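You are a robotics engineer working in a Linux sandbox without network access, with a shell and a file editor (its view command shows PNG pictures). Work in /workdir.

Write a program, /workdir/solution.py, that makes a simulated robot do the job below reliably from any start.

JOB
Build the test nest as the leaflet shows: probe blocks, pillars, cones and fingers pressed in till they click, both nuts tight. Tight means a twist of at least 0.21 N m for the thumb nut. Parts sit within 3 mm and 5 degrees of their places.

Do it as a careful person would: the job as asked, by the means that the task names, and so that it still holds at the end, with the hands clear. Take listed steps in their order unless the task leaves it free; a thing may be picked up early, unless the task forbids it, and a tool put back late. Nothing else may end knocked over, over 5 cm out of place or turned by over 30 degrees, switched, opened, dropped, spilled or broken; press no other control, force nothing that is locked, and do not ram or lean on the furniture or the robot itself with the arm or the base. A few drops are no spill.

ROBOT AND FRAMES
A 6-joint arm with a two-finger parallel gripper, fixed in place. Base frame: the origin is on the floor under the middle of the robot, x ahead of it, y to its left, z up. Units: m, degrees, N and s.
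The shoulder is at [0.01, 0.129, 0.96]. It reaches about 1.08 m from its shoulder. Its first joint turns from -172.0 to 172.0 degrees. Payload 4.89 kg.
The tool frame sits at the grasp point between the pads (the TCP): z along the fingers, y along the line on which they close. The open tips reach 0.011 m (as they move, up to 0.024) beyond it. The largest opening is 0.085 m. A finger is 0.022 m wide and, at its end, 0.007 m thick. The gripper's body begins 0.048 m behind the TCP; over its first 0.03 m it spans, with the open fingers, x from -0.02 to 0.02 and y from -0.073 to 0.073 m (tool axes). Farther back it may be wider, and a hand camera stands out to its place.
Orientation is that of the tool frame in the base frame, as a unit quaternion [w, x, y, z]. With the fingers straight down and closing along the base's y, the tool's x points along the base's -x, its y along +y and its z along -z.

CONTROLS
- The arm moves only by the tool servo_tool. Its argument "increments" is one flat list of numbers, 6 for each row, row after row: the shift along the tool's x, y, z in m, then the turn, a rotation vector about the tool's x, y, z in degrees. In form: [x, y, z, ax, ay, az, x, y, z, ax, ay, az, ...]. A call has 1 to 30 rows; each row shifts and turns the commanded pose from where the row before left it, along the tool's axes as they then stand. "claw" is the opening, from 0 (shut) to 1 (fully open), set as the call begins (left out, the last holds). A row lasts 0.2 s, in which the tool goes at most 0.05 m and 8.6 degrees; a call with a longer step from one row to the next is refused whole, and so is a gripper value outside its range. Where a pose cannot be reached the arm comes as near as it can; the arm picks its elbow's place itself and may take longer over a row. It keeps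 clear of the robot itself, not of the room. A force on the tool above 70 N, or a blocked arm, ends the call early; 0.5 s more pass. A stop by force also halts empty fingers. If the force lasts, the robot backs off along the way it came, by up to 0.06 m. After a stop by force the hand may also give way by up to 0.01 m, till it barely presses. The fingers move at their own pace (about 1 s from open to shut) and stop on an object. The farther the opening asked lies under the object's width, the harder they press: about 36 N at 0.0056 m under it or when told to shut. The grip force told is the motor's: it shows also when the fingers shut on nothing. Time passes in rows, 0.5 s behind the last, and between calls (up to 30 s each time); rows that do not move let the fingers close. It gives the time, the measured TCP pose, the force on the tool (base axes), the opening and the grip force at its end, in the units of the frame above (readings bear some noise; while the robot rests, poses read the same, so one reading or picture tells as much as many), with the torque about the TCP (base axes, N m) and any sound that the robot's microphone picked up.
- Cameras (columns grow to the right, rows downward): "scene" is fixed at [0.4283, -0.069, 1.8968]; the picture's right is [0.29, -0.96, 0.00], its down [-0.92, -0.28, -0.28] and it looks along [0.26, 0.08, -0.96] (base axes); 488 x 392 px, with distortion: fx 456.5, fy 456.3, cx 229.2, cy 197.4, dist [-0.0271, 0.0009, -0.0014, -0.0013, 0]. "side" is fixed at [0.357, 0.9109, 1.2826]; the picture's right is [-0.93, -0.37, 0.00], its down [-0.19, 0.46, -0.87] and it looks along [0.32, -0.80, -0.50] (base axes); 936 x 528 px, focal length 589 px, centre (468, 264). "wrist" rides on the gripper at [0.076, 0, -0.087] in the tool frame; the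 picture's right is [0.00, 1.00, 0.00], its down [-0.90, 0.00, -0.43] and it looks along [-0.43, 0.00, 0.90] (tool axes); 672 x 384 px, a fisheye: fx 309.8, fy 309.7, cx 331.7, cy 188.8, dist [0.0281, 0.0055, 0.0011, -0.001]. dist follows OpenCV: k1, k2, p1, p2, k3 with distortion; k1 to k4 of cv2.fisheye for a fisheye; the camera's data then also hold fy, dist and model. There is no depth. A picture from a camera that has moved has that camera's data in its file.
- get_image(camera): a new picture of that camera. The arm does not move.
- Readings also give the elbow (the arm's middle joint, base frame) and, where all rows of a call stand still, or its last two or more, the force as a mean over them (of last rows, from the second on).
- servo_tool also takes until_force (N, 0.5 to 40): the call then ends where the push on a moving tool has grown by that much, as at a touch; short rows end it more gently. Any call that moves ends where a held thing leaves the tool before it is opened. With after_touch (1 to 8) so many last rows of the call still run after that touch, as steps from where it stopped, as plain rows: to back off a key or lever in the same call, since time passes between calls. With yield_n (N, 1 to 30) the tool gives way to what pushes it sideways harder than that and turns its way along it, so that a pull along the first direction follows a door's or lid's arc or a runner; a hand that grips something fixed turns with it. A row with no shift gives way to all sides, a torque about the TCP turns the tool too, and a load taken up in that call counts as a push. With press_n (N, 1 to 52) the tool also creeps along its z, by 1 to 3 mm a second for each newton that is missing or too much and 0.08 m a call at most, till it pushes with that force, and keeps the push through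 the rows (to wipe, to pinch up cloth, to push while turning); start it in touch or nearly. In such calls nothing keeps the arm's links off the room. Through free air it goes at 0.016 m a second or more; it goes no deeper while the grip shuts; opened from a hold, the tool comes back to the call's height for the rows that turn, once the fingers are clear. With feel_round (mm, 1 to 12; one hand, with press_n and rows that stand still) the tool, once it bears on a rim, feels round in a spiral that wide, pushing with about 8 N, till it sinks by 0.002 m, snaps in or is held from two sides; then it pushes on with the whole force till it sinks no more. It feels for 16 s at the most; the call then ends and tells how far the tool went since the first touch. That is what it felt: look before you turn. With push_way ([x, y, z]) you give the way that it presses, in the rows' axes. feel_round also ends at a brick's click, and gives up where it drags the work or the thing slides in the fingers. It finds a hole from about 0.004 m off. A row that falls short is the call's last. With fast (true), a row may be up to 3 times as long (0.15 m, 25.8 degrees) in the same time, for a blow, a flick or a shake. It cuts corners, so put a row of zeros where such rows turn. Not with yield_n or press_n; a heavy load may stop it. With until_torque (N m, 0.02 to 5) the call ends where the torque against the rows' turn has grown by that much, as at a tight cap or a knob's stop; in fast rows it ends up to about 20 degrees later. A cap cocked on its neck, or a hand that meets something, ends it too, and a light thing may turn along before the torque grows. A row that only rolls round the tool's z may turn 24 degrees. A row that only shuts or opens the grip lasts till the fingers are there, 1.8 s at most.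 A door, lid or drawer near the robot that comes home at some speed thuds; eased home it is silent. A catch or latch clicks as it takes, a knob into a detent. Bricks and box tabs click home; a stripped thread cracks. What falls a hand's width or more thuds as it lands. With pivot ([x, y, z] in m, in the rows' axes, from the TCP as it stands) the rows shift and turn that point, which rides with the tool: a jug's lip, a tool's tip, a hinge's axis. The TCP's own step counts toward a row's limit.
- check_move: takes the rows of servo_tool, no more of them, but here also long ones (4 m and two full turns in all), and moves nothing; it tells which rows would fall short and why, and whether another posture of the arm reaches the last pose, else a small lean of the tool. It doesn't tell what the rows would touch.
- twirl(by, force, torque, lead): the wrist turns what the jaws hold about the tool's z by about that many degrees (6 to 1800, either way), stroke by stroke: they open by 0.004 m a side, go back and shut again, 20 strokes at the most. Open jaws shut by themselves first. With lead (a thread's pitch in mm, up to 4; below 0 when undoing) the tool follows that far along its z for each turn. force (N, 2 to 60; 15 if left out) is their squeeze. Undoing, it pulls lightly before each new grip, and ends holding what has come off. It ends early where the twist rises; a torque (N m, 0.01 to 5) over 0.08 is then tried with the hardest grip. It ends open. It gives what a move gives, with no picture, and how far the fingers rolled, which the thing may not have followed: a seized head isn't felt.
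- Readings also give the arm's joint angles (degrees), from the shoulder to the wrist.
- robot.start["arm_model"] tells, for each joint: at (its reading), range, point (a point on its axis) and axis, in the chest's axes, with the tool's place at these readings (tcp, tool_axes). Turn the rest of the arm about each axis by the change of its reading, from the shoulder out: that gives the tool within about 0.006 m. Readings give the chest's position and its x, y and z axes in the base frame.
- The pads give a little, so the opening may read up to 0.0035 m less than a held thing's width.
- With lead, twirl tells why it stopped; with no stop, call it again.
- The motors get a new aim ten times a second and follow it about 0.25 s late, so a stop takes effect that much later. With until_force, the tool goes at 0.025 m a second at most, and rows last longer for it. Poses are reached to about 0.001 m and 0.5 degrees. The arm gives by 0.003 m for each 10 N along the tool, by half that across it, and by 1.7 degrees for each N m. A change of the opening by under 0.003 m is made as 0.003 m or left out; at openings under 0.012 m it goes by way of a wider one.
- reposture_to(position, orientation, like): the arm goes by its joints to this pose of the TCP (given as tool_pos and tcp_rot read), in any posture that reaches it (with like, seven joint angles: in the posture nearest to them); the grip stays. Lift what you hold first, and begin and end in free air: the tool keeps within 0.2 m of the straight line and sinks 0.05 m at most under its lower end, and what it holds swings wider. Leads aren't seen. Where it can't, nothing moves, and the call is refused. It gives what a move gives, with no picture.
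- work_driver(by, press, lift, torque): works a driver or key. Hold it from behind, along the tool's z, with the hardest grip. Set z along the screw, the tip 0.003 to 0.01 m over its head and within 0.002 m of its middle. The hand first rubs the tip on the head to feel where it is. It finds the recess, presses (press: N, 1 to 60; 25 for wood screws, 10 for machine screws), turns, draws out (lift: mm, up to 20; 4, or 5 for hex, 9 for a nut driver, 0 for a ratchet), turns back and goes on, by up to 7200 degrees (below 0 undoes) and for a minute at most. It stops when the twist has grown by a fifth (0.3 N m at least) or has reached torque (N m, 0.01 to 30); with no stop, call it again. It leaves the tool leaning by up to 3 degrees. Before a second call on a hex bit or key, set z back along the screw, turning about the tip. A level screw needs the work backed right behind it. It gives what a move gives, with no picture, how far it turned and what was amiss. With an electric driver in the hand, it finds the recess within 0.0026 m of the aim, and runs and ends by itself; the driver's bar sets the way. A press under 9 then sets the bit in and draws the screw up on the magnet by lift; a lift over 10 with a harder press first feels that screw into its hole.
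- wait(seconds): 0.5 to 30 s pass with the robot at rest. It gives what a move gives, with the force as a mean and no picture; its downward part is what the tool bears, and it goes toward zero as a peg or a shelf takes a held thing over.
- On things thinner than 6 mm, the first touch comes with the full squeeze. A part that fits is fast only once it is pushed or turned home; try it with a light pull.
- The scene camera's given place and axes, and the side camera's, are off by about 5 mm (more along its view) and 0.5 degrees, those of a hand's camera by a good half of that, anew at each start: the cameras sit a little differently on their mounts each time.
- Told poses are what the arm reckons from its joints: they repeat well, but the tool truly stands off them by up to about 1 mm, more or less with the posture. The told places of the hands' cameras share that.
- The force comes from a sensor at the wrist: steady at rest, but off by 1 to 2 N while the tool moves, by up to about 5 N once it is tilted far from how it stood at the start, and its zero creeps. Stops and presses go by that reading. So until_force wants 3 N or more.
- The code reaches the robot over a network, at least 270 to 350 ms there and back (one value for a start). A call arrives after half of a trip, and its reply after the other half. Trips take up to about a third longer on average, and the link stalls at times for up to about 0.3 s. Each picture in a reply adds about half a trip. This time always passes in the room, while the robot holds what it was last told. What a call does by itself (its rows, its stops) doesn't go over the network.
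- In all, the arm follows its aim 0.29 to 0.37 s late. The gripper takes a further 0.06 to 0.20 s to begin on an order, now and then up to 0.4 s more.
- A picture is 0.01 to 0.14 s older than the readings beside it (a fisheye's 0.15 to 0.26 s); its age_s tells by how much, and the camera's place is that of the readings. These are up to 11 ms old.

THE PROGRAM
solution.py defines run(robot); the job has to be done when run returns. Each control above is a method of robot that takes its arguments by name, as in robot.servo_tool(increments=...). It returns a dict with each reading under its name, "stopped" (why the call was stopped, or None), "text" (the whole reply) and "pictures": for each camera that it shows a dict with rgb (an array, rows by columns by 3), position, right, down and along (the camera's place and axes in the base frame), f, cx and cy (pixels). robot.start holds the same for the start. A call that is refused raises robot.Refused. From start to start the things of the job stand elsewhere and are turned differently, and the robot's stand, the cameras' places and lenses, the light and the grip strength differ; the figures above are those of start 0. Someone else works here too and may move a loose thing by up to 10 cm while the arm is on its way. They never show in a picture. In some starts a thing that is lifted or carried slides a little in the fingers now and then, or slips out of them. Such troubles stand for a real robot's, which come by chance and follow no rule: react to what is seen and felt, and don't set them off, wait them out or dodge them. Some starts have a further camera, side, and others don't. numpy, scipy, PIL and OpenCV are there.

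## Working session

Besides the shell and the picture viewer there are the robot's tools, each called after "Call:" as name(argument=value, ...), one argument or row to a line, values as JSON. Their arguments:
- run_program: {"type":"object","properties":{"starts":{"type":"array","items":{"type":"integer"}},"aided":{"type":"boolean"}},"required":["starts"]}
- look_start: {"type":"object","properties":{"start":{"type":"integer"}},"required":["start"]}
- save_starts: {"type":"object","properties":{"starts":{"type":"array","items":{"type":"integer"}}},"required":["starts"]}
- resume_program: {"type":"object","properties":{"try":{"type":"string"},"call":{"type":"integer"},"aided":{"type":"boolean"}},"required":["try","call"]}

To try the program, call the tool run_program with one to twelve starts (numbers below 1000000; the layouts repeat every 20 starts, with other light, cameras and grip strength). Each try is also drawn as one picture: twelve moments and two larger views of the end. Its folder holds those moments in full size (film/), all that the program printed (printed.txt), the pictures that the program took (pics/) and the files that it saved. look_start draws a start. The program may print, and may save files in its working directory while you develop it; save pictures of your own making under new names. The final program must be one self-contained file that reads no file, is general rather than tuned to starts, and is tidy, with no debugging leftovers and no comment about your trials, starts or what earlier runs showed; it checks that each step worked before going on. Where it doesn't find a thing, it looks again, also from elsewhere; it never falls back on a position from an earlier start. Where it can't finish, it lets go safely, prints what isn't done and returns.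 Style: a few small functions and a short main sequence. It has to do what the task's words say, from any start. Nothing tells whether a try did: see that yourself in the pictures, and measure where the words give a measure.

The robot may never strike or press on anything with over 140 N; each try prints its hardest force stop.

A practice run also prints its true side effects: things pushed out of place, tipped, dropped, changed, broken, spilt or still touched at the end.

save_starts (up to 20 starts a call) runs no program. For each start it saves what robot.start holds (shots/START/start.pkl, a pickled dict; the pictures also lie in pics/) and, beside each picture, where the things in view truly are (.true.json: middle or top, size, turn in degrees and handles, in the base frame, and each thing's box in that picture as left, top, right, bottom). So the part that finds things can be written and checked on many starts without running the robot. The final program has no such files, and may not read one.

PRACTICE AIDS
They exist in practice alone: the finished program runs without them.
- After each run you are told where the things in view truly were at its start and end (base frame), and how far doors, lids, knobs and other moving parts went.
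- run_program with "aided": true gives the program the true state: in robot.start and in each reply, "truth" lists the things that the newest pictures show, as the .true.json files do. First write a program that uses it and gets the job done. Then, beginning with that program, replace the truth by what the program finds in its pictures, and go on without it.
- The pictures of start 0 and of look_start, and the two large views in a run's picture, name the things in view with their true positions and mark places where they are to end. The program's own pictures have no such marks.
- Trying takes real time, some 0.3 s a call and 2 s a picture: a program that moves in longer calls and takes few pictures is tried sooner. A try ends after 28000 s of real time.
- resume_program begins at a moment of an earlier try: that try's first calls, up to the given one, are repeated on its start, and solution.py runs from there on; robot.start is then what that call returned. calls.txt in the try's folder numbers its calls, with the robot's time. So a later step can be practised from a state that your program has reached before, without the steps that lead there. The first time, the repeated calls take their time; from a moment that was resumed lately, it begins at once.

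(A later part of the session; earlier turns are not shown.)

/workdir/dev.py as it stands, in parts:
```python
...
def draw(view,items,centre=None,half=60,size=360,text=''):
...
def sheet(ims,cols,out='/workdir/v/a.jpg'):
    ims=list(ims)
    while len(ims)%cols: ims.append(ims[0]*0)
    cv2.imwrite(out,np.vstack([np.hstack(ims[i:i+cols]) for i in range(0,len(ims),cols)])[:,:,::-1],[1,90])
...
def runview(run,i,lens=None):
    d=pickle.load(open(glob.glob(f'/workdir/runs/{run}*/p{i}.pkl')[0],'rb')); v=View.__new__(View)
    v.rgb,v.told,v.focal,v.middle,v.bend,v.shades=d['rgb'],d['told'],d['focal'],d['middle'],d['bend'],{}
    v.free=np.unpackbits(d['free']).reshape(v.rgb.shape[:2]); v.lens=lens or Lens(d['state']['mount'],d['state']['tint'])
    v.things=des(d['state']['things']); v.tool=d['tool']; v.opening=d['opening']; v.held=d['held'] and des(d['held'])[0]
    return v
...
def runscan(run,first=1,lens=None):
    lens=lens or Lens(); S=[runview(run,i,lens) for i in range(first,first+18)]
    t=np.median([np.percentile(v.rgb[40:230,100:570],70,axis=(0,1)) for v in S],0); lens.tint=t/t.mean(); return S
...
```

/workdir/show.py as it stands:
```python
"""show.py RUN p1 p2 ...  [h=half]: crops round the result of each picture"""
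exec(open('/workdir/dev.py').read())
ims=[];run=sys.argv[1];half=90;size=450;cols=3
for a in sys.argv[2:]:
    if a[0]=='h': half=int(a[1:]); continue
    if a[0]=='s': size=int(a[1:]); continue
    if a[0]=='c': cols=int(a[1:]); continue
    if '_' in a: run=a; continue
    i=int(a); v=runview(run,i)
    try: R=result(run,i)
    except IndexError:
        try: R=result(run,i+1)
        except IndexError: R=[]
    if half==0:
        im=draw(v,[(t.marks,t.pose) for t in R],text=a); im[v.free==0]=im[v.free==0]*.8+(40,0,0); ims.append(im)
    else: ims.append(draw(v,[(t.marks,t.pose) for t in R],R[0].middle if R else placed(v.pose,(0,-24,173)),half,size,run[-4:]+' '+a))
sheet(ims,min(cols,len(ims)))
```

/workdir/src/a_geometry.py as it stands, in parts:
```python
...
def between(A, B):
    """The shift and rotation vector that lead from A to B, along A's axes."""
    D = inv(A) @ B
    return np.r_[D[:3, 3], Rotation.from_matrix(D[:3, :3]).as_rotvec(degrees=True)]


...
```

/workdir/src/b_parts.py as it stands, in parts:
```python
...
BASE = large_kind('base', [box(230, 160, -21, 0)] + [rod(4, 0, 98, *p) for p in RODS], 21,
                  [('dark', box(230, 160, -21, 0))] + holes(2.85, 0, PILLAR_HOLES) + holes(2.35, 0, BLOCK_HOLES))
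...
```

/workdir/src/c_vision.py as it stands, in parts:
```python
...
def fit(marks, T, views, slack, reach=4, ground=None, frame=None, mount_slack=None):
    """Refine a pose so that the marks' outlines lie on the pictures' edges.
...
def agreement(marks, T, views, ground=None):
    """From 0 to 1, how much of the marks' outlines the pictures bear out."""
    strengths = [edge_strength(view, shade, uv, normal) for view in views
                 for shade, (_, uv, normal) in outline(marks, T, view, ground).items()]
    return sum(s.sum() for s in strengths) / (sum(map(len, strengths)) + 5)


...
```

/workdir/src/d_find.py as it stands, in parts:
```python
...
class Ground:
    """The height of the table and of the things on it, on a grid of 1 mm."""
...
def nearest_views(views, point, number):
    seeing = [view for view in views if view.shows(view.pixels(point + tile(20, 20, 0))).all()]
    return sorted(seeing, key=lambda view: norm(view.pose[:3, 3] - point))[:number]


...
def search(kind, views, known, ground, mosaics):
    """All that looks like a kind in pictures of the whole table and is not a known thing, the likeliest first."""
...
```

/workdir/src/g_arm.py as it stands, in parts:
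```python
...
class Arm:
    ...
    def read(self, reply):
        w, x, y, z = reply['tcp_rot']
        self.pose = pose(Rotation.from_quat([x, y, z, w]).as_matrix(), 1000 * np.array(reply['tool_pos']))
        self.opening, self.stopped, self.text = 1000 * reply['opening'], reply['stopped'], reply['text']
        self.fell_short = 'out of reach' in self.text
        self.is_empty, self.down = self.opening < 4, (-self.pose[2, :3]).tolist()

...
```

View /workdir/v/a.jpg

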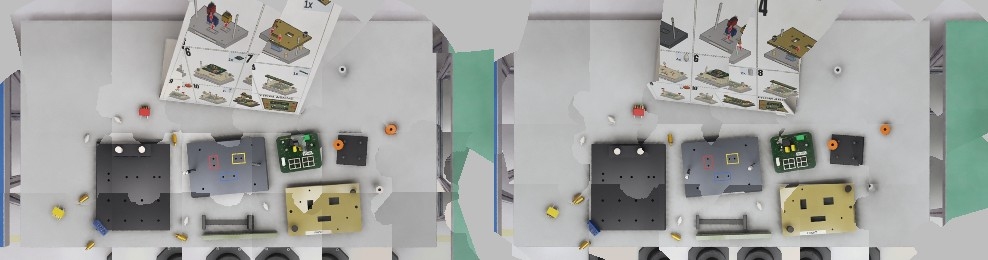

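```bash
cd /workdir; export OMP_NUM_THREADS=1; cat > t50.py <<'EOF'
exec(open('dev.py').read())
S=runscan('021_start98',1); lens=S[0].lens
b=search(BASE,S,[],Ground([]),{})[0]; V=nearest_views(S,b.middle,4); T=b.pose
T = fit(b.marks[:1], T, V, (10, 10, 0, 0, 0, 5), 10, mount_slack=(3, 3, 5, 0.1, 0.1, 0.1))
for r in (4,2,2): T = fit(b.marks, T, V, (3, 3, 0, 0, 0, 1), r, mount_slack=(3, 3, 3, 0.4, 0.4, 0.4))
print(between(np.eye(4),lens.mount),agreement(b.marks,T,V))
ims=[]
for i in (59,62,63,70,73,74):
    v=runview('021_start83',i); b=[t for t in v.things if t.kind is BASE][0]
    ims.append(cv2.resize(draw(v,[(b.marks,b.pose)],text=str(i)),None,fx=.8,fy=.8,interpolation=cv2.INTER_AREA))
sheet(ims,2)
EOF
timeout 500 python t50.py; grep -h "survey.*mount" runs/02[01]*/out.txt | awk '{$1="";$2="";print}' | sort -u; grep -n "track" runs/021_start83/out.txt; python lg.py 021_start83 5 5 -v | sed -n 10,32p | cut -c1-220
```

```text
[-0.95 -1.48  7.97  0.07  0.02  0.11] 0.87865996
  mount [ 0.9 0.9 2.1 0. 0.1 -0. ]
  mount [ 1.4 -0.3 5.3 -0.2 0.1 0.1]
  mount [ 1.6 -1.6 1.9 0.4 0.1 -0.1]
  mount [ 1.6 2. 7.9 -0.2 -0. 0. ]
  mount [ 1.8 0.3 -6.6 -0.1 -0.2 -0. ]
  mount [ 1.9 -1.4 -3.3 -0.2 0.1 0.2]
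  mount [ 1.9 -3.2 1.5 -0.1 0.2 0. ]
  mount [ 2.6 3.2 0.4 0.1 -0.3 0.1]
  mount [ 3.8 -0.3 2.6 0.1 0.2 0.1]
  mount [-0. 0.8 4.9 -0.2 0. 0.2]
  mount [-0.1 3.7 -2.7 0. 0. 0.1]
  mount [-0.2 -1.8 -6.2 -0.3 0.2 -0. ]
  mount [-0.2 -3.1 -0.1 -0.1 -0.2 -0.2]
  mount [-0.4 3.1 5.9 -0.1 0.1 0.1]
  mount [-0.6 -1.7 -1.1 -0.1 -0. 0. ]
  mount [-0.6 2.3 -2.9 -0.1 0.1 0. ]
  mount [-0.9 -3.1 -2.9 -0.4 0. -0. ]
  mount [-0.9 0.2 4.8 -0. 0.1 0. ]
  mount [-1. 1.7 2. -0. 0.1 0.1]
  mount [-1.2 2.4 3.3 -0.2 0.1 0.1]
  mount [-1.4 0.4 2.6 0.3 -0.1 -0.2]
  mount [-1.5 2.3 2.3 -0.2 0.3 0. ]
  mount [-5.4 -1.2 -3.5 -0.2 -0.4 0.1]
178:  track holder [ 1.3  1.1 -0.   0.  -0.   0. ]
214:  track holder [-1.2 -1.   0.  -0.   0.   0. ]
 - c246 t587 n11 {until_force: 5} p[561.4 257.2 765.4] F[1.4, 0.4, 1.5] M[-0.06, 0.07, -0.01] o20.7
 - c247 t589 n3 {claw: 0.0} p[561.4 257.2 765.5] F[1.2, 0.6, 1.7] M[-0.06, 0.06, -0.01] o14.1 
 . c248 t591 n2 p[561.6 257.3 785.7] F[1.5, 0.7, 0.3] M[-0.11, 0.15, 0.01] o14.1
 . c249 t597 n25 p[673. 165.8 810. ] F[-1.5, -0.3, -0.6] M[0.02, -0.28, 0.09] o14.1
 aim p62 held [-0.1 -0.5 -0.5 -0. 0. -0. ] sc0.55>0.56 T [673.1 165. 786.6]
 . c251 t599 n1 p[673.9 165.1 798.8] F[-1.6, -0.3, -0.4] M[0.01, -0.29, 0.09] o14.1
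 - c252 t607 n2 {press_n: 25, feel_round: 4} p[670.3 166.4 783.8] F[-1.1, -0.1, 0.7] M[0.03, -0.14, 0.13] o13.5 r 2: SANK | went: [-0.0033, 0.0014, -0.0125] | r 2: SANK
 . c253 t608 n2 p[671.1 164.8 801.7] F[1.7, -4.6, -15.3] M[0.04, -0.05, 0.09] o13.5
 . c254 t611 n8 p[671.8 167. 815. ] F[-1.4, -0.7, -0.5] M[0.02, -0.26, 0.14] o13.5
 aim p63 held [-0.1 1.2 1.3 0.1 -0. -0. ] sc0.24>0.46 T [673.1 165. 786.6]
 . c256 t613 n1 p[673.9 165.2 798.7] F[-1.3, -0.2, -0.7] M[0.02, -0.25, 0.09] o13.5
 - c257 t631 n2 {press_n: 25, feel_round: 6} p[672. 159.2 792.7] F[1.0, -0.4, 5.4] M[-0.01, -0.41, 0.08] o13.5 | went: [-0.0019, -0.0056, -0.0024]
 . c258 t632 n2 p[670.7 159. 812.6] F[-1.4, -0.2, -1.5] M[0.0, -0.36, 0.06] o13.5
 . c259 t639 n25 p[561.3 258.3 798.5] F[1.3, 0.5, 0.6] M[-0.07, 0.11, -0.01] o13.5
 aim p64 held [-0.1 1.4 3. -0. 0. -0. ] sc0.21>0.68 T [558.3 257.6 764.1]
 . c261 t641 n2 p[558.4 258. 769.3] F[1.0, 0.4, 6.0] M[-0.11, 0.14, 0.04] o13.5
 - c262 t642 n3 {until_force: 4} p[558.6 258.1 769.3] F[1.8, 0.6, 2.7] M[-0.1, 0.13, 0.03] o13.5 r 2: TOUCH 
 - c263 t644 n3 {claw: (21.0)} p[558.5 258.1 769.3] F[1.4, 0.7, 1.2] M[-0.1, 0.1, 0.04] o20.7 
 . c264 t645 n2 p[558.5 257.9 814. ] F[1.7, 0.3, 0.4] M[-0.07, 0.19, -0.03] o20.7
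Trying again: the pillar did not click.
 - c265 t647 n3 {claw: 0.0} p[558.3 257.7 814.4] F[1.6, 0.4, 0.6] M[-0.09, 0.16, -0.02] o0.0 
 - c266 t650 n6 p[604.9 243.2 816.6] F[0.0, 0.3, 0.2] M[-0.04, 0.01, -0.01] o0.0 
 - c268 t652 n4 p[576.5 307.5 815.5] F[0.6, 0.0, 0.3] M[0.0, 0.08, -0.03] o0.0 
```

View /workdir/v/a.jpg

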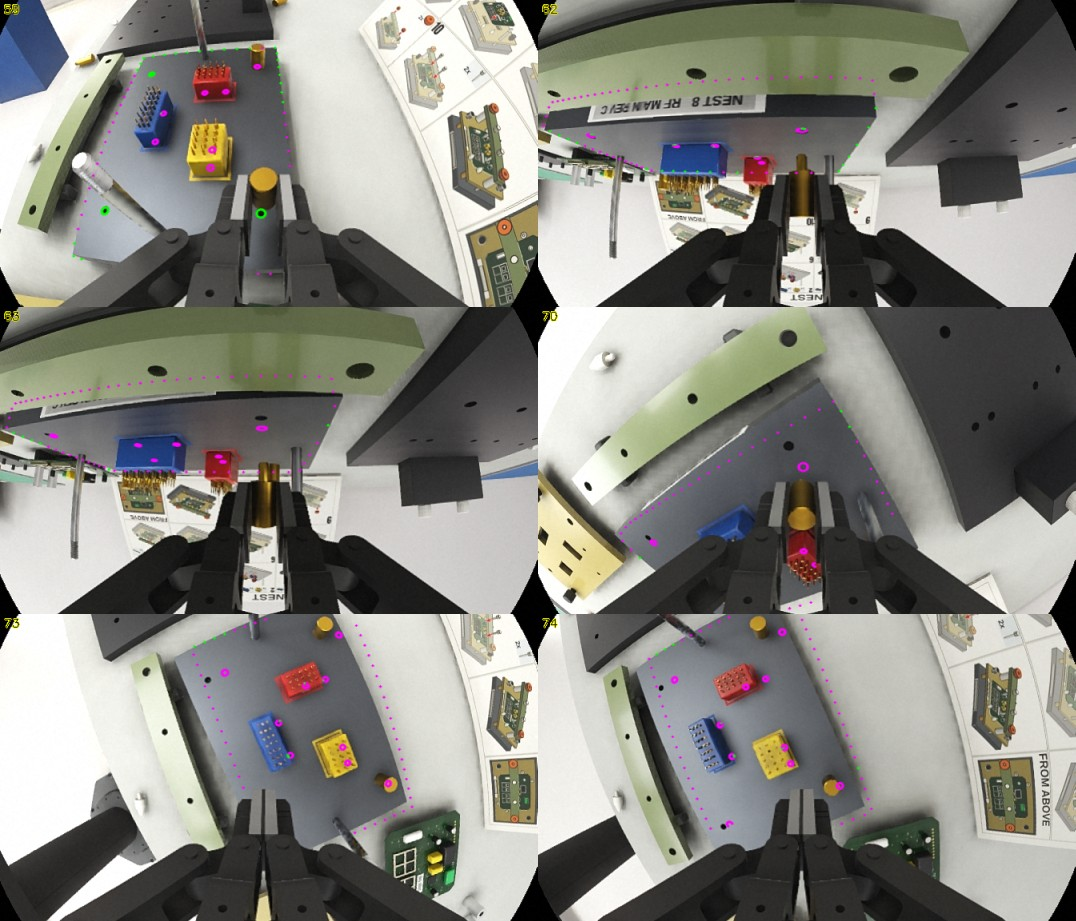

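```bash
cd /workdir; cat > t51.py <<'EOF'
import glob,re,collections,sys
S=collections.defaultdict(lambda:[0,0,0,[]])
for f in sorted(glob.glob('runs/017_*/out.txt')+glob.glob('runs/02*/out.txt')):
    if '021_start83' in f: L=open(f).read().split('Trying again')[0]
    else: L=open(f).read()
    for blk in re.split(r'\n  move ',L)[1:]:
        h=blk.split('\n')[0]
        if 'press_in' not in h or 'press_n' not in blk: continue
        if '017_start58' in f and 'finger' in h: continue
        kind=h.split(' press_in')[0].split()[-1]; sl=int(re.search(r'slant(\d+)',h)[1]); w=float(re.search(r'worth(-?[\d.]+)',h)[1])
        wd=int(re.search(r' w(\d+)',h)[1])
        P=[l for l in blk.split('\n') if 'press_n' in l]
        k=(kind,round(sl/10)*10,wd if kind!='block' else wd>40 and wd<42); S[k][0]+=1
        if 'snap' not in P[0]:
            S[k][1]+=1
            if not any('snap' in p for p in P): S[k][2]+=1
            S[k][3].append(f.split('/')[1].replace('_start','_')+('' if any('snap' in p for p in P) else '!')+' w%.2f'%w)
for k in sorted(S): print(k,S[k])
EOF
python t51.py
```

```text
('block', 0, False) [47, 1, 1, ['021_80! w1.00']]
('block', 30, False) [3, 0, 0, []]
('block', 40, False) [28, 3, 0, ['017_51 w0.86', '020_79 w0.46', '021_80 w0.86']]
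('block', 50, False) [29, 2, 2, ['017_53! w0.86', '020_77! w0.86']]
('block', 60, False) [1, 1, 0, ['020_62 w0.85']]
('cone', 0, 12) [124, 3, 0, ['020_64 w0.54', '021_95 w0.54', '021_95 w0.54']]
('cone', 80, 12) [1, 0, 0, []]
('finger', 0, 15) [54, 0, 0, []]
('pillar', 0, 14) [22, 0, 0, []]
('pillar', 30, 14) [8, 0, 0, []]
('pillar', 40, 14) [1, 0, 0, []]
('pillar', 50, 14) [8, 2, 2, ['021_83! w0.72', '021_87! w0.61']]
('pillar', 60, 14) [101, 6, 5, ['017_48! w0.84', '017_49! w0.83', '017_55 w0.84', '021_87! w0.43', '021_89! w0.82', '021_92! w0.83']]
('pillar', 70, 14) [4, 2, 2, ['017_47! w0.82', '021_95! w0.80']]
```

```bash
cd /workdir; python lg.py 021_start92 16 17 | cut -c1-200 | grep -v "^    " | head -90
```

```text
== 021_start92
STEP 16 thumb nut c631 t1445 real2316 cpu125
 inspect p138 thumb nut [ 851. -315.1 754.9] tilt2 yaw1 sc0.93 -> thumb nut [ 851.1 -314.7 754.8] tilt0 yaw-4 sc0.94
 move thumb nut screw_on goal [-97.6 0. 85. ] up1.0 w30 worth0.71 short0.0 spread5 pick tilt0 cam0.0 slant0 at [ 851.1 -314.7 774.4]
 - c640 t1468 n3 {claw: 0.0} p[ 851.6 -314.4 774.8] F[-0.8, 0.8, -0.2] o28.8 
 - c642 t1473 n30 p[ 835.3 -261.9 856.4] F[-0.6, 0.3, -0.9] o0.0 r 6: the held thing left the tool 
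 inspect p142 thumb nut [ 813.5 -309.4 755.4] tilt0 yaw-0 sc0.78 -> thumb nut [ 813.9 -309.3 750.4] tilt0 yaw3 sc0.92
 inspect p142 thumb nut [ 835.3 -262.1 748. ] tilt0 yaw4 sc0.94 -> thumb nut [ 813.9 -309.3 750.4] tilt0 yaw3 sc0.92
Trying again: the arm was stopped on its way: r 6: the held thing left the tool.
 inspect p144 thumb nut [ 813.9 -309.3 750.4] tilt0 yaw3 sc0.92 -> thumb nut [ 813.9 -309.4 750.6] tilt0 yaw1 sc0.89
 inspect p146 thumb nut [ 711.4 -286.6 746.5] tilt8 yaw1 sc0.89 -> thumb nut [ 710.8 -286.6 746.5] tilt0 yaw2 sc0.91
 move thumb nut screw_on goal [-97.6 0. 85. ] up1.0 w30 worth0.71 short0.0 spread5 pick tilt0 cam0.0 slant0 at [ 710.8 -286.6 766.1]
Trying again: the fingers shut to 0.0 mm on the thumb nut.
 inspect p150 thumb nut [ 813.9 -309.4 750.6] tilt0 yaw1 sc0.89 -> thumb nut [ 813.7 -309.3 750.8] tilt0 yaw1 sc0.91
 inspect p152 thumb nut [ 710.8 -286.6 746.5] tilt0 yaw2 sc0.91 -> None (thumb nut [ 713.9 -288.2 753. ] tilt0 yaw0 sc0.00)
 survey p170 mount [ 1.4 -0.3 5.3 -0.2 0.1 0.1]
 base [735.2 60.6 750.5] tilt0 yaw-75 sc0.73
 holder [656.1 359.6 747.5] tilt0 yaw-90 sc0.88
 leaflet [973. 165.1 871.4] tilt0 yaw-95 sc0.91
 red block [741.9 104. 771.5] tilt0 yaw15 sc1.00
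 yellow block [765.4 33.7 771.5] tilt0 yaw-75 sc1.00
 blue block [708.2 53.2 771.5] tilt0 yaw105 sc1.00
 pillar [770.4 151.2 773.5] tilt0 yaw75 sc1.00
 pillar [811.8 0.8 773.5] tilt0 yaw-15 sc1.00
 pillar [658.5 120.4 773.5] tilt0 yaw15 sc1.00
 pillar [700. -30. 773.5] tilt0 yaw-165 sc1.00
 carrier plate [735.2 60.6 790. ] tilt0 yaw-75 sc1.00
 cone [783.8 115.5 804. ] tilt0 yaw-75 sc1.00
 cone [745.8 135.1 804. ] tilt0 yaw-75 sc1.00
 cone [686.5 5.7 804. ] tilt0 yaw15 sc1.00
 cone [724.6 -13.9 804. ] tilt0 yaw-45 sc1.00
 board [735.2 60.6 794.8] tilt0 yaw-75 sc1.00
 sleeve [709.2 154.7 814. ] tilt0 yaw60 sc1.00
 sleeve [761.1 -33.5 814. ] tilt0 yaw60 sc1.00
 press bar [735.2 60.6 840. ] tilt0 yaw105 sc1.00
 thumb nut [ 728.9 -373.8 746.6] tilt4 yaw-1 sc0.89
 thumb nut [ 813.5 -309.3 753.6] tilt8 yaw-0 sc0.88
 finger [761.1 387.6 812. ] tilt1 yaw-2 sc0.95
 finger [761.2 331.7 812.3] tilt1 yaw1 sc0.95
 hints [(finger, 0.47)]
 inspect p172 thumb nut [ 728.9 -373.8 746.6] tilt4 yaw-1 sc0.89 -> thumb nut [ 728.7 -373.6 746.3] tilt0 yaw1 sc0.91
 move thumb nut screw_on goal [-97.6 0. 85. ] up1.0 w30 worth0.71 short0.0 spread5 pick tilt0 cam-0.0 slant0 at [ 728.7 -373.6 765.9]
 - c729 t1656 n3 {claw: 0.0} p[ 729.3 -374.5 765.5] F[-0.5, 0.5, -0.4] o30.0 
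 - c731 t1661 n30 p[ 721.2 -167.9 848.5] F[-0.3, 0.1, -0.8] o0.0 r 11: the held thing left the tool 
 inspect p176 thumb nut [ 679. -216.9 746.3] tilt0 yaw2 sc0.69 -> thumb nut [ 680.1 -217.3 745.5] tilt0 yaw2 sc0.76
 inspect p176 thumb nut [ 720.8 -168.1 748. ] tilt0 yaw6 sc0.91 -> thumb nut [ 680.1 -217.3 745.5] tilt0 yaw2 sc0.76
Trying again: the arm was stopped on its way: r 11: the held thing left the tool.
 inspect p178 thumb nut [ 813.5 -309.3 753.6] tilt8 yaw-0 sc0.88 -> thumb nut [ 814. -309.5 750.5] tilt0 yaw-2 sc0.91
 move thumb nut screw_on goal [-97.6 0. 85. ] up1.0 w30 worth0.47 short0.0 spread5 pick tilt0 cam-0.0 slant0 at [ 814. -309.5 772.6]
 - c749 t1693 n11 {until_force: 5} p[ 814.1 -309.5 780.4] F[-0.4, 0.5, -0.2] o36.7 r 11: TOUCH 
Trying again: the fingers stopped 9 mm short of the thumb nut.
 inspect p180 thumb nut [ 680.1 -217.3 745.5] tilt0 yaw2 sc0.76 -> thumb nut [ 678.7 -216.3 745.8] tilt0 yaw2 sc0.80
 move thumb nut screw_on goal [-97.6 0. 85. ] up1.0 w30 worth0.71 short0.0 spread5 pick tilt0 cam0.0 slant0 at [ 678.7 -216.3 765.4]
 - c761 t1715 n3 {claw: 0.0} p[ 678.3 -215.8 765.7] F[-0.4, 0.3, -0.2] o28.8 
 aim p181 held [ 0. 0.2 -2. 0. -0. 0. ] sc0.20>0.25 T [708.8 155. 871.9]
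 - c766 t1726 n5 {until_force: 4} p[708.6 154.7 884.4] F[-0.4, 0.5, -0.8] o27.6 r 5: TOUCH 
 - c767 t1744 n2 {press_n: 8, feel_round: 4} p[706.4 156.3 870.9] F[-6.9, 1.3, 7.7] o27.6 | went: [-0.0021, 0.0006, -0.0013]
 aim p182 held [ 0.3 -0.4 2.2 0. 0. 0. ] sc0.28>0.52 T [ 678.7 -215.8 765.7]
 - c773 t1756 n2 {until_force: 4} p[ 678.5 -215.6 765.2] F[-0.1, 0.6, -0.2] o27.6 r 2: TOUCH 
Trying again: the thumb nut did not go onto its rod.
 track base [-9.4 -1.3 -0. -0. -0. 0.7]
 inspect p186 thumb nut [ 678.7 -216.3 745.8] tilt0 yaw2 sc1.00 -> thumb nut [ 679.9 -216.2 745.7] tilt0 yaw-0 sc0.82
 move thumb nut screw_on goal [-97.6 0. 85. ] up1.0 w30 worth0.71 short0.0 spread5 pick tilt0 cam-0.0 slant0 at [ 679.9 -216.2 765.3]
 - c789 t1785 n3 {claw: 0.0} p[ 679.4 -216.6 764.9] F[-0.5, 0.7, -0.4] o29.5 
 aim p187 held [-0. 0.3 -2.7 0. 0. -0. ] sc0.25>0.25 T [704.7 163.1 871.2]
 - c794 t1796 n5 {until_force: 4} p[705.1 163. 884.1] F[0.1, 0.7, 0.0] o29.5 r 4: TOUCH 
 - c795 t1814 n2 {press_n: 8, feel_round: 4} p[704.6 163. 884. ] F[-3.3, -0.4, 8.0] o29.5 | went: [-0.0004, 0.0001, 0.0]
 aim p188 held [-0.1 0.3 -2.2 0.1 0. 0. ] sc0.26>0.27 T [ 680. -216.4 764.9]
 - c801 t1826 n2 {until_force: 4} p[ 679.5 -216.6 764.5] F[-0.3, 0.4, -0.7] o29.5 r 2: TOUCH 
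Trying again: the thumb nut did not go onto its rod.
 inspect p190 thumb nut [ 679.9 -216.2 745.7] tilt0 yaw-0 sc1.00 -> thumb nut [ 680.5 -215.7 746. ] tilt0 yaw-2 sc0.84
 move thumb nut screw_on goal [-97.6 0. 85. ] up1.0 w30 worth0.71 short0.0 spread5 pick tilt0 cam-0.0 slant0 at [ 680.5 -215.7 765.6]
 - c812 t1846 n3 {claw: 0.0} p[ 680. -215.6 765.7] F[-0.4, 0.6, -0.1] o29.3 
 aim p191 held [-0. 0.3 -2.6 0. 0. 0. ] sc0.24>0.25 T [704.2 163.2 871.7]
 - c817 t1857 n5 {until_force: 4} p[704.1 163. 884.8] F[-0.3, 0.0, 0.3] o28.8 r 4: TOUCH 
 - c818 t1875 n2 {press_n: 8, feel_round: 4} p[706.2 167.5 883.5] F[-6.4, 3.7, 6.6] o28.1 | went: [0.002, 0.0047, -0.0007]
 - c820 t1911 n0 {by: 1800, force: 20, torque: 0.3, lead: (1.25)} p[713.3 152.2 894.2] F[-1.2, 0.5, -0.6] o0.0 the grip shut on nothing | fingers rolled: 310.0 | strokes: 3 | stopped: the grip shut on
 - c821 t1913 n4 {until_force: 5} p[714. 152.2 892.3] F[-0.6, 0.2, 0.6] o0.0 r 3: TOUCH 
 - c822 t1915 n0 {by: 1800, force: 20, torque: 0.3, lead: (1.25)} p[713.8 152.3 892.3] F[-1.0, 0.3, -0.1] o0.0 the jaws are shut, and hold nothing | fingers rolled: 0.0 | strokes: 0 | stopped: the jaw
 - c823 t1916 n4 {until_force: 5} p[713.9 152.3 892.2] F[-0.1, 0.6, -0.1] o0.0 r 3: TOUCH 
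 - c824 t1919 n0 {by: 1800, force: 20, torque: 0.3, lead: (1.25)} p[713.9 152.3 892.3] F[-0.4, 0.4, -0.6] o0.0 the jaws are shut, and hold nothing | fingers rolled: 0.0 | strokes: 0 | stopped: the jaw
 - c825 t1920 n4 {until_force: 5} p[714.1 152.3 891.9] F[0.1, 0.2, -0.2] o0.0 r 3: TOUCH 
 - c826 t1941 n0 {by: 1800, force: 20, torque: 0.3, lead: (1.25)} p[713. 152.5 889.9] F[-0.4, 0.6, -0.5] o0.0 the grip shut on nothing | fingers rolled: 180.0 | strokes: 2 | stopped: the grip shut on 
 - c827 t1943 n3 {until_force: 5} p[712.9 152.5 884.8] F[-1.0, 0.5, 3.2] o0.0
 - c828 t1945 n0 {by: 1800, force: 20, torque: 0.3, lead: (1.25)} p[712.9 152.5 885. ] F[-0.6, 0.2, 0.3] o0.0 the jaws are shut, and hold nothing | fingers rolled: 0.0 | strokes: 0 | stopped: the jaws
 - c829 t1947 n1 {until_force: 5} p[713.1 152.7 884.9] F[-0.8, 0.5, 0.7] o0.0 r 1: TOUCH 
 - c830 t1949 n0 {by: 1800, force: 20, torque: 0.3, lead: (1.25)} p[713.1 152.7 884.9] F[-1.0, 0.3, 0.5] o0.0 the jaws are shut, and hold nothing | fingers rolled: 0.0 | strokes: 0 | stopped: the jaws
 - c831 t1951 n1 {until_force: 5} p[713.1 152.7 884.9] F[-0.5, 0.4, 0.8] o0.0 r 1: TOUCH 
 - c832 t1953 n0 {by: 1800, force: 20, torque: 0.3, lead: (1.25)} p[713.1 152.7 884.9] F[-0.7, 0.4, 0.4] o0.0 the jaws are shut, and hold nothing | fingers rolled: 0.0 | strokes: 0 | stopped: the jaws
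 - c833 t1955 n1 {until_force: 5} p[713.1 152.7 884.9] F[-0.7, 0.4, 0.9] o0.0 r 1: TOUCH 
```

```bash
cd /workdir; python lg.py 021_start93 15 18 | cut -c1-200 | grep -v "^    " | head -75
```

```text
== 021_start93
STEP 15 press bar c549 t1248 real1977 cpu120
 inspect p124 press bar [500. 744.8 750.6] tilt72 yaw-0 sc0.58 -> press bar [502.5 765.3 734.1] tilt86 yaw0 sc0.72
 inspect p124 press bar [427.7 438.6 757. ] tilt104 yaw179 sc0.47 -> press bar [502.5 765.3 734.1] tilt86 yaw0 sc0.72
 move press bar set_down goal [ 0. -35.4 19.2] up-0.6 w12 worth0.92 short0.0 spread5 pick tilt7 cam0.1 slant40 at [500.2 762.1 764.2]
 - c562 t1283 n11 {until_force: 5} p[500. 762. 774.] F[1.0, 2.3, 1.3] o18.8 r 10: TOUCH 
Trying again: the fingers stopped 11 mm short of the press bar.
 inspect p126 press bar [427.7 79.9 756.8] tilt76 yaw-1 sc0.47 -> None (press bar [388.1 92.3 755.8] tilt99 yaw180 sc0.32)
 inspect p130 press bar [450.2 754.5 769.8] tilt91 yaw-180 sc0.56 -> press bar [460. 754.5 745.3] tilt90 yaw-180 sc0.70
 inspect p130 press bar [429.8 757.8 744.3] tilt42 yaw179 sc0.45 -> press bar [460. 754.5 745.3] tilt90 yaw-180 sc0.70
 move press bar set_down goal [ 0. -44.6 11.5] up0.6 w12 worth0.95 short0.0 spread5 pick tilt0 cam0.0 slant40 at [460. 755. 762.6]
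Trying again: the fingers shut to 0.0 mm on the press bar.
 inspect p134 press bar [428. 253.8 756.1] tilt76 yaw-0 sc0.44 -> None (press bar [396.5 445. 757. ] tilt98 yaw-180 sc0.30)
 inspect p136 press bar [429.6 602.2 735.6] tilt41 yaw178 sc0.44 -> None (press bar [453.8 722. 743.5] tilt25 yaw90 sc0.28)
 inspect p140 press bar [526.5 -99.5 750.6] tilt28 yaw178 sc0.63 -> press bar [525.1 -96.2 755.6] tilt24 yaw86 sc0.88
 inspect p140 press bar [442.1 93.4 757.7] tilt85 yaw0 sc0.40 -> press bar [525.1 -96.2 755.6] tilt24 yaw86 sc0.88
 move press bar lower_on goal [-0. 0. 73.] up1.0 w30 worth1.00 short0.0 spread5 pick tilt24 cam0.0 slant3 at [516.8 -95.9 773.9]
 - c615 t1411 n3 {claw: 0.0} p[516.4 -96.2 773.4] F[1.4, 1.1, -0.3] o29.9 
 aim p141 held [ 0. 0. 0. -0. 0.1 0. ] sc0.73>0.72 T [698.1 -84.9 860.4]
 - c620 t1422 n11 {until_force: 4} p[698. -85.4 868.3] F[0.9, 1.5, 0.4] o29.9 r 10: TOUCH 
 - c621 t1426 n18 {press_n: 4} p[697.8 -85.5 860.1] F[1.2, 1.6, 2.1] o29.9
 - c622 t1427 n1 {until_force: 4} p[698. -85.5 860. ] F[0.7, 1.7, 4.1] o29.9
 inspect p143 press bar [696.6 -84.7 840. ] tilt0 yaw87 sc1.00 -> press bar [696.2 -85.4 839.5] tilt0 yaw87 sc0.54
STEP 16 thumb nut c629 t1438 real2278 cpu162
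 inspect p145 thumb nut [ 834.5 -165.6 747.5] tilt8 yaw0 sc0.91 -> thumb nut [ 834.3 -165.8 746.3] tilt0 yaw2 sc0.92
 move thumb nut screw_on goal [-97.6 0. 85. ] up1.0 w30 worth0.71 short0.0 spread5 pick tilt0 cam-0.0 slant0 at [ 834.3 -165.8 765.9]
 - c638 t1463 n3 {claw: 0.0} p[ 833.9 -165.2 765.2] F[0.8, 1.5, 0.4] o29.3 
 aim p146 held [ 0.6 -0.8 0.4 0.3 0.2 0. ] sc0.36>0.74 T [700.8 13.2 870.9]
 - c643 t1473 n5 {until_force: 4} p[701.1 13.3 878.3] F[1.0, 1.2, 0.1] o28.1 r 5: TOUCH 
 - c644 t1540 n0 {by: 1800, force: 20, torque: 0.3, lead: (1.25)} p[702.9 12.5 874.2] F[1.2, 2.2, 0.2] o41.5 | fingers rolled: 1030.0 | strokes: 7
 - c645 t1541 n1 {until_force: 5} p[702.9 12.5 874.2] F[1.0, 2.1, 0.5] o41.5
 - c646 t1606 n0 {by: 1800, force: 20, torque: 0.3, lead: (1.25)} p[703.1 12.4 871.7] F[-0.1, 1.7, 0.1] o41.5 | fingers rolled: 900.0 | strokes: 6
 - c647 t1608 n1 {until_force: 5} p[703.1 12.5 871.7] F[0.7, 2.0, 0.1] o41.5
 - c648 t1646 n0 {by: 1800, force: 20, torque: 0.3, lead: (1.25)} p[702.6 12.4 871. ] F[0.7, 1.8, 0.2] o41.2 the twist at the wrist rose to the torque asked for | fingers rolled: 319.0 | strokes: 4 | 
STEP 17 thumb nut c650 t1649 real2864 cpu165
 inspect p148 thumb nut [ 753.5 -565.9 748.1] tilt6 yaw-0 sc0.82 -> thumb nut [ 753.7 -566.9 746.3] tilt0 yaw2 sc0.92
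 move thumb nut screw_on goal [97.6 0. 85. ] up1.0 w30 worth0.71 short0.0 spread5 pick tilt0 cam0.0 slant0 at [ 753.7 -566.9 765.9]
 - c659 t1672 n3 {claw: 0.0} p[ 754. -567.6 766.3] F[0.6, 1.7, 0.1] o29.9 
 aim p149 held [ 1.4 0.1 -0.7 -0. 0.6 -0. ] sc0.43>0.74 T [ 692. -182.2 872. ]
 - c664 t1683 n5 {until_force: 4} p[ 691.8 -183. 879.8] F[1.1, 1.7, 0.1] o29.6 r 5: TOUCH 
 - c665 t1752 n0 {by: 1800, force: 20, torque: 0.3, lead: (1.25)} p[ 692.8 -183.4 878.3] F[0.8, 1.6, 0.3] o44.7 | fingers rolled: 1060.0 | strokes: 7
 - c666 t1753 n1 {until_force: 5} p[ 692.6 -183.2 875.8] F[0.7, 1.4, 0.2] o44.7
 - c667 t1817 n0 {by: 1800, force: 20, torque: 0.3, lead: (1.25)} p[ 692.5 -183.5 873. ] F[1.2, 2.0, 0.1] o44.7 | fingers rolled: 900.0 | strokes: 6
 - c668 t1818 n1 {until_force: 5} p[ 692.5 -183.5 873. ] F[1.2, 1.7, 0.3] o44.7
 - c669 t1857 n0 {by: 1800, force: 20, torque: 0.3, lead: (1.25)} p[ 693. -183.9 872.5] F[1.4, 1.7, -0.3] o44.7 it turns too hard, or the strokes slip, at about 0.24 N m | fingers rolled: 232.0 | stro
 - c670 t1858 n1 {until_force: 5} p[ 693. -183.9 872.5] F[0.3, 1.2, -0.3] o44.7
 - c671 t1874 n0 {by: 1800, force: 20, torque: 0.3, lead: (1.25)} p[ 693.5 -184.3 872.5] F[0.8, 1.4, 0.2] o45.2 the twist at the wrist rose to the torque asked for | fingers rolled: 31.0 | strokes: 2 
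STEP 18 finger c673 t1877 real3420 cpu166
 inspect p151 finger [758.1 239.1 812.7] tilt1 yaw-1 sc0.93 -> finger [758.6 239. 813.1] tilt0 yaw-2 sc0.94
 move finger set_down goal [ 5.6 -1.8 7.5] up-0.0 w15 worth0.11 short0.0 spread5 pick tilt60 cam-0.9 slant30 at [739.5 239.6 828.7]
 - c682 t1902 n3 {claw: 0.0} p[739.8 239.2 828.5] F[1.2, 0.4, -1.8] o14.8 
 aim p152 held [-1.2 0. 0.2 0. 0.4 0. ] sc0.51>0.66 T [640.9 224.4 781.3]
 - c687 t1915 n2 {until_force: 4} p[641. 224. 783.] F[0.6, 1.0, -0.7] o14.8 r 2: TOUCH 
 inspect p154 finger [758.8 183.3 813.1] tilt0 yaw-0 sc0.93 -> finger [758.2 182.8 813.2] tilt0 yaw0 sc0.94
 move finger set_down goal [-28. 105.5 52. ] up1.0 w15 worth0.96 short0.0 spread5 pick tilt0 cam0.0 slant0 at [758.2 182.8 831. ]
 - c698 t1944 n3 {claw: 0.0} p[758.2 183.2 831.8] F[0.5, 1.3, 0.5] o14.5 
 aim p155 held [-0. 0. -0. 0. 0. 0.] sc0.00>0.00 T [758.9 239.2 832.1]
 - c703 t1955 n18 {until_force: 4} p[758.9 239.2 831.9] F[1.0, 1.1, 1.2] o14.5
 inspect p157 finger [759.1 239.1 813.5] tilt0 yaw30 sc1.00 -> finger [759.5 239.1 813.2] tilt0 yaw32 sc0.94
 move finger set_down goal [ 28. 105.5 52. ] up1.0 w15 worth0.96 short0.0 spread5 pick tilt0 cam0.0 slant0 at [759.5 239.1 831. ]
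 - c714 t1983 n3 {claw: 0.0} p[759.7 238.8 830.9] F[1.4, 0.9, 0.4] o14.5 
 aim p158 held [-0.1 -0.5 -1.4 -0. 0. -0. ] sc0.05>0.13 T [758.9 182.9 831.2]
 - c719 t1996 n19 {until_force: 4} p[759.1 182.6 831. ] F[4.0, 1.4, 1.7] o14.5
 inspect p160 finger [759.2 183.1 813.5] tilt0 yaw-30 sc1.00 -> finger [757.4 182.8 813.2] tilt0 yaw-27 sc0.94
 move finger set_down goal [-28. 105.5 52. ] up1.0 w15 worth0.96 short0.0 spread5 pick tilt0 cam0.0 slant0 at [757.4 182.8 831. ]
 - c730 t2024 n3 {claw: 0.0} p[758.1 183.2 831.4] F[4.0, 1.1, 1.5] o15.1 
 aim p161 held [-0.1 0.2 -0.7 0. 0. -0. ] sc0.01>0.02 T [758.9 239.4 831.7]
 - c735 t2036 n19 {until_force: 4} p[758.8 239.2 831.3] F[0.7, 1.5, 3.0] o14.8
 inspect p163 finger [759.1 239.1 813.5] tilt0 yaw15 sc1.00 -> finger [758.8 238.9 813.2] tilt0 yaw14 sc0.94
 move finger set_down goal [ 28. 105.5 52. ] up1.0 w15 worth0.96 short0.0 spread5 pick tilt0 cam-0.0 slant0 at [758.8 238.9 831. ]
 - c746 t2061 n3 {claw: 0.0} p[758.4 238.9 831.6] F[1.3, 0.8, 0.6] o14.8 
 aim p164 held [ 0. 0. 0. -0. -0. -0.] sc0.00>0.00 T [759.1 183.2 831.9]
 - c751 t2072 n19 {until_force: 4} p[758.9 182.7 831.6] F[0.2, 0.7, 2.4] o14.8
 inspect p166 finger [759.2 183.1 813.5] tilt0 yaw45 sc1.00 -> finger [758.7 182.9 813.2] tilt0 yaw45 sc0.94
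 move finger set_down goal [-28. 105.5 52. ] up1.0 w15 worth0.96 short0.0 spread5 pick tilt0 cam0.0 slant0 at [758.7 182.9 831. ]
```

```bash
cd /workdir; python lg.py 021_start91 7 7 | cut -c1-150 | grep -v "^    " | head -60
```

```text
== 021_start91
STEP 7 carrier plate c259 t596 real907 cpu66
 inspect p66 carrier plate [ 637.4 -329.7 758.7] tilt0 yaw-71 sc0.74 -> carrier plate [ 637.5 -330.1 758.6] tilt0 yaw-71 sc0.76
 move carrier plate lower_on goal [ 0. 0. 25.] up1.0 w37 worth1.00 short4.5 spread5 pick tilt0 cam0.0 slant0 at [ 586.1 -347.3 778.5]
 - c268 t614 n3 {claw: 0.0} p[ 585.8 -346.6 777.5] F[-1.5, 1.9, 1.1] o36.7 
 aim p67 held [-0. -0. 0. -0. 0. -0.1] sc0.71>0.71 T [750.7 -67.1 808. ]
 - c273 t625 n25 {until_force: 4} p[750.8 -67.1 863.5] F[-0.5, 0.0, -2.4] o36.7 r 10: TOUCH 
 - c274 t630 n18 {press_n: 4} p[751. -67. 851.1] F[-1.5, -0.3, -4.4] o36.7
 - c275 t634 n14 {until_force: 4} p[750.9 -67.1 816.2] F[0.3, -0.6, -2.4] o36.7 r 14: TOUCH 
 - c276 t638 n18 {press_n: 4} p[750.6 -67. 816. ] F[-1.8, 1.3, 1.0] o36.7
 - c277 t639 n2 {until_force: 4} p[750.4 -66.9 816. ] F[-1.5, 0.1, -1.2] o36.7 r 2: TOUCH 
 - c278 t644 n18 {press_n: 4} p[750.8 -66.9 816. ] F[-0.6, 0.3, -0.7] o36.7
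 - c279 t645 n2 {until_force: 4} p[750.6 -66.9 816. ] F[0.0, -0.4, -2.4] o36.7 r 2: TOUCH 
 - c280 t650 n18 {press_n: 4} p[750.6 -66.9 816. ] F[-2.3, -0.5, 0.4] o36.7
 - c281 t651 n2 {until_force: 4} p[750.3 -66.7 815.9] F[-0.3, -0.6, -1.1] o36.7 r 2: TOUCH 
 - c282 t655 n18 {press_n: 4} p[750.7 -67.1 815.9] F[-2.9, -0.2, 0.3] o36.7
 - c283 t657 n2 {until_force: 4} p[750.4 -67.1 815.9] F[-0.5, -0.2, -1.8] o36.7 r 2: TOUCH 
 - c284 t661 n18 {press_n: 4} p[750.5 -66.6 815.9] F[-2.2, -0.5, 2.1] o36.7
 - c285 t663 n2 {until_force: 4} p[750.3 -66.5 816. ] F[-0.6, -0.5, -1.7] o36.7 r 2: TOUCH 
 - c286 t667 n18 {press_n: 4} p[750.5 -66.5 815.9] F[-2.6, -1.0, 0.2] o36.7
 - c287 t668 n2 {until_force: 4} p[750.3 -66.5 815.9] F[-0.7, -0.9, -2.0] o36.7 r 2: TOUCH 
 - c288 t673 n18 {press_n: 4} p[750.4 -66.5 815.9] F[-2.3, -0.8, 0.5] o36.7
 - c289 t674 n2 {until_force: 4} p[750.4 -66.5 816. ] F[0.2, -0.6, -1.5] o36.7 r 2: TOUCH 
 - c290 t679 n18 {press_n: 4} p[750.4 -66.5 815.9] F[-3.0, 0.6, 1.9] o36.7
 - c291 t680 n2 {until_force: 4} p[750.2 -66.4 816. ] F[-0.4, -0.4, -1.8] o36.7 r 2: TOUCH 
 - c292 t684 n18 {press_n: 4} p[750.5 -66.3 816. ] F[-1.8, -0.7, 0.9] o36.7
 - c293 t686 n2 {until_force: 4} p[750.4 -66.3 816.1] F[-0.6, -0.2, -2.5] o36.7 r 2: TOUCH 
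 - c294 t690 n18 {press_n: 4} p[750.5 -66.3 815.9] F[-2.1, -0.2, 0.4] o36.7
 - c295 t692 n2 {until_force: 4} p[750.5 -66.3 816. ] F[-0.4, -0.5, -1.4] o36.7 r 2: TOUCH 
 - c296 t696 n18 {press_n: 4} p[750.3 -66.3 815.9] F[-2.2, -0.6, 0.2] o36.7
 - c297 t697 n2 {until_force: 4} p[750.4 -66.3 816. ] F[-0.9, -0.9, -1.9] o36.7 r 2: TOUCH 
 - c298 t702 n18 {press_n: 4} p[750.3 -66.2 815.9] F[-2.6, -0.2, 2.5] o36.7
 - c299 t703 n2 {until_force: 4} p[750.2 -66.3 816. ] F[-0.7, -0.3, -1.2] o36.7 r 2: TOUCH 
 - c300 t708 n18 {press_n: 4} p[750.6 -66.2 815.9] F[-3.6, -2.0, 2.2] o36.7
 aim p68 held [-0. 0. -0. -0. 0. 0.] sc0.71>0.70 T [ 585.4 -346.1 776.9]
 - c305 t719 n2 {until_force: 4} p[ 585.2 -346.3 777.3] F[-0.3, 0.7, -2.7] o36.7 r 2: TOUCH 
Trying again: the carrier plate did not go down.
 inspect p70 carrier plate [ 637.5 -330.1 758.6] tilt0 yaw-71 sc1.00 -> carrier plate [ 637.2 -330.3 758.8] tilt0 yaw-71 sc0.74
 move carrier plate lower_on goal [ 0. 0. 25.] up1.0 w37 worth1.00 short4.5 spread5 pick tilt0 cam-0.0 slant0 at [ 585.8 -347.5 778.7]
 - c316 t739 n3 {claw: 0.0} p[ 585.9 -347.2 778.5] F[0.4, -1.2, 0.3] o36.7 
 aim p71 held [ 0. -0. 0. -0. 0. -0.] sc0.71>0.71 T [750.6 -67.8 809.5]
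 - c321 t750 n25 {until_force: 4} p[750.4 -68.1 880.6] F[0.9, 0.2, -4.8] o36.7 r 4: TOUCH 
 - c322 t754 n18 {press_n: 4} p[750.5 -68.2 860.7] F[0.0, 0.5, -3.9] o36.7
 - c323 t757 n16 {until_force: 4} p[750.5 -67.7 835.9] F[-0.8, 0.5, -4.6] o36.7 r 10: TOUCH 
 - c324 t761 n18 {press_n: 4} p[750.4 -68. 815.9] F[-2.5, -0.2, -2.6] o36.7
 - c325 t763 n1 {until_force: 4} p[750.2 -68.1 815.8] F[-0.7, -0.2, -3.2] o36.7 r 1: TOUCH 
 inspect p73 carrier plate [804.2 -68.7 790. ] tilt0 yaw-90 sc1.00 -> carrier plate [804.3 -68.1 788.8] tilt0 yaw-90 sc0.67
END step 19 t2054 real3876 cpu132 end
```

```bash
cd /workdir; export OMP_NUM_THREADS=1; grep -A26 "  survey" runs/021_start93/out.txt | grep -E "bar" | cut -c1-330; python lo.py 02 carrier 2>&1 | cut -c1-150 | head -30; python show.py 021_start93 h0 c2 124 130 140 143
```

```text
    press bar [427.7 438.6 757. ] tilt104 yaw179 sc0.47 
    hints [('leaflet', 0.3), ('press bar', 0.47), ('press bar', 0.45), ('press bar', 0.44), ('press bar', 0.44), ('blue block', 0.39), ('cone', 0.42), ('cone', 0.37), ('cone', 0.36), ('cone', 0.34)]
60 g[-0.4 0.1 0.5] [-0.1 -0. 0.1 -0.2 0.1 -0. ] sc0.67>0.67 tr[-0.6 -1.3 1.9]t4 : f(1,0,4) OPEN
62 g[ 0.1 -0.2 -0.6] [ 0. 0. -0. 0. 0. 0.] sc0.65>0.65 tr[-0.2 0.5 1.4]t0 : f(1,0,56) P(0,0,42) f(0,0,7) P(-1,-0,7) f(-1,0,7) OPEN
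63 g[-0.2 0.3 0.4] [ 0. 0. -0. 0.1 -0.1 0. ] sc0.67>0.67 tr[-0.2 1. 0.5]t1 : f(-1,1,6) OPEN
64 g[0.1 0.5 0.6] [ 0. 0. -0. 0. -0. 0.] sc0.65>0.64 tr[-1.5 -0.2 0.9]t1 : f(-0,0,5) OPEN
65 g[ 0.8 -1. 0.1] [-0. -0.1 0. 0. 0. 0. ] sc0.68>0.68 tr[ 1.9 -0.3 0.9]t0 : f(-0,-0,7) OPEN
68 g[ 0.2 -0.3 0.1] [-0. 0. -0. 0. 0. 0.] sc0.70>0.70 tr[ 0.4 -0.6 0.6]t1 : f(-0,-0,54) P(-0,-1,36) f(-0,-1,6) OPEN
70 g[-0.4 -0.6 2. ] [-0. 0. -0. 0. -0. -0.] sc0.67>0.67 tr[-0.2 1. 0.8]t0 : f(0,0,71) P(0,-0,53) f(-0,0,5) OPEN
71 g[-0.8 0.6 0. ] [-0. 0. -0. -0. 0. 0.] sc0.63>0.63 tr[-0.3 2.6 1.1]t2 : f(0,0,55) P(0,0,42) f(0,0,21) P(0,-0,2) f(0,-0,2) OPEN
76 g[ 0.2 -0.3 2.4] [ 0. -0. -0. 0. -0. -0.] sc0.70>0.70 tr[-0.4 -1.6 1. ]t1 : f(-0,-0,56) P(-0,-1,38) f(-0,-1,5) OPEN
77 g[0.4 0.2 0.3] [ 0. 0. 0. 0. -0. 0.] sc0.70>0.70 tr[ 0.9 -0.7 0.9]t0 : f(0,0,72) P(0,0,52) f(0,0,43) P(0,-0,24) f(0,0,23) P(0,0,6) f(0,0,6) OPEN
78 g[ 0.5 -0.3 0. ] [ 0. -0. 0. 0.1 -0. 0. ] sc0.66>0.66 tr[1.4 0.3 0.4]t1 : f(-0,-0,6) OPEN
79 g[-0.3 -0.4 0.4] [ 0. -0. -0. 0. -0. -0.] sc0.73>0.73 tr[ 0.8 -0.1 1.3]t1 : f(-0,-0,55) P(-0,-1,43) f(0,-1,6) OPEN
80 g[-0.2 -1.2 2.5] [-0. 0. 0. -0. 0. 0.] sc0.61>0.61 : f(-0,0,55) P(-0,0,46) f(0,0,5) OPEN
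81 g[-0.5 0.2 -0.4] [-0. -0. 0. -0. 0. -0.] sc0.67>0.66 : f(-0,0,7) OPEN
86 g[-0.1 -0.5 2.3] [-0. 0.1 -0.1 -0. -0. -0. ] sc0.65>0.65 : f(0,-0,54) P(0,-0,38) f(0,-0,5) OPEN
87 g[0.5 0.3 0.6] [-0. -0. 0. -0. -0. -0.] sc0.66>0.66 : f(0,-0,72) P(0,-0,53) f(-0,-0,7) OPEN
89 g[0. 0.4 2.6] [-0. 0. 0. -0. 0. 0.] sc0.66>0.66 : f(-1,0,5) OPEN
91 g[-0.3 0.7 -1. ] [-0. -0. 0. -0. 0. -0.1] sc0.71>0.71 : f(0,0,56) P(0,0,43) f(0,0,8) P(-0,0,8) f(-0,0,8) P(0,0,8) f(-0,0,8) P(-0,0,8) f(-0,0,8) P(0
91 g[ 0.1 0.3 -0.2] [ 0. -0. 0. -0. 0. -0.] sc0.71>0.71 : f(-0,-0,71) P(-0,-0,51) f(-0,0,26) P(-0,-0,6) f(-0,-0,6) OPEN
92 g[-0.4 0. 0.2] [ 0. 0. -0. 0. -0. 0.] sc0.67>0.67 : f(-1,0,7) P(-1,0,7) f(-1,0,7) OPEN
93 g[-0.2 0.2 -0.7] [ 0. 0. -0. 0. -0.1 0. ] sc0.73>0.73 : f(-1,-0,7) OPEN
94 g[0.3 0. 0.2] [ 0. 0. -0. 0. -0. 0.] sc0.64>0.64 : f(0,0,55) P(0,0,28) f(0,0,6) OPEN
95 g[-0.5 0.7 3. ] [-0. -0. 0. -0. 0. 0.] sc0.66>0.66 : f(0,-0,4) OPEN
```

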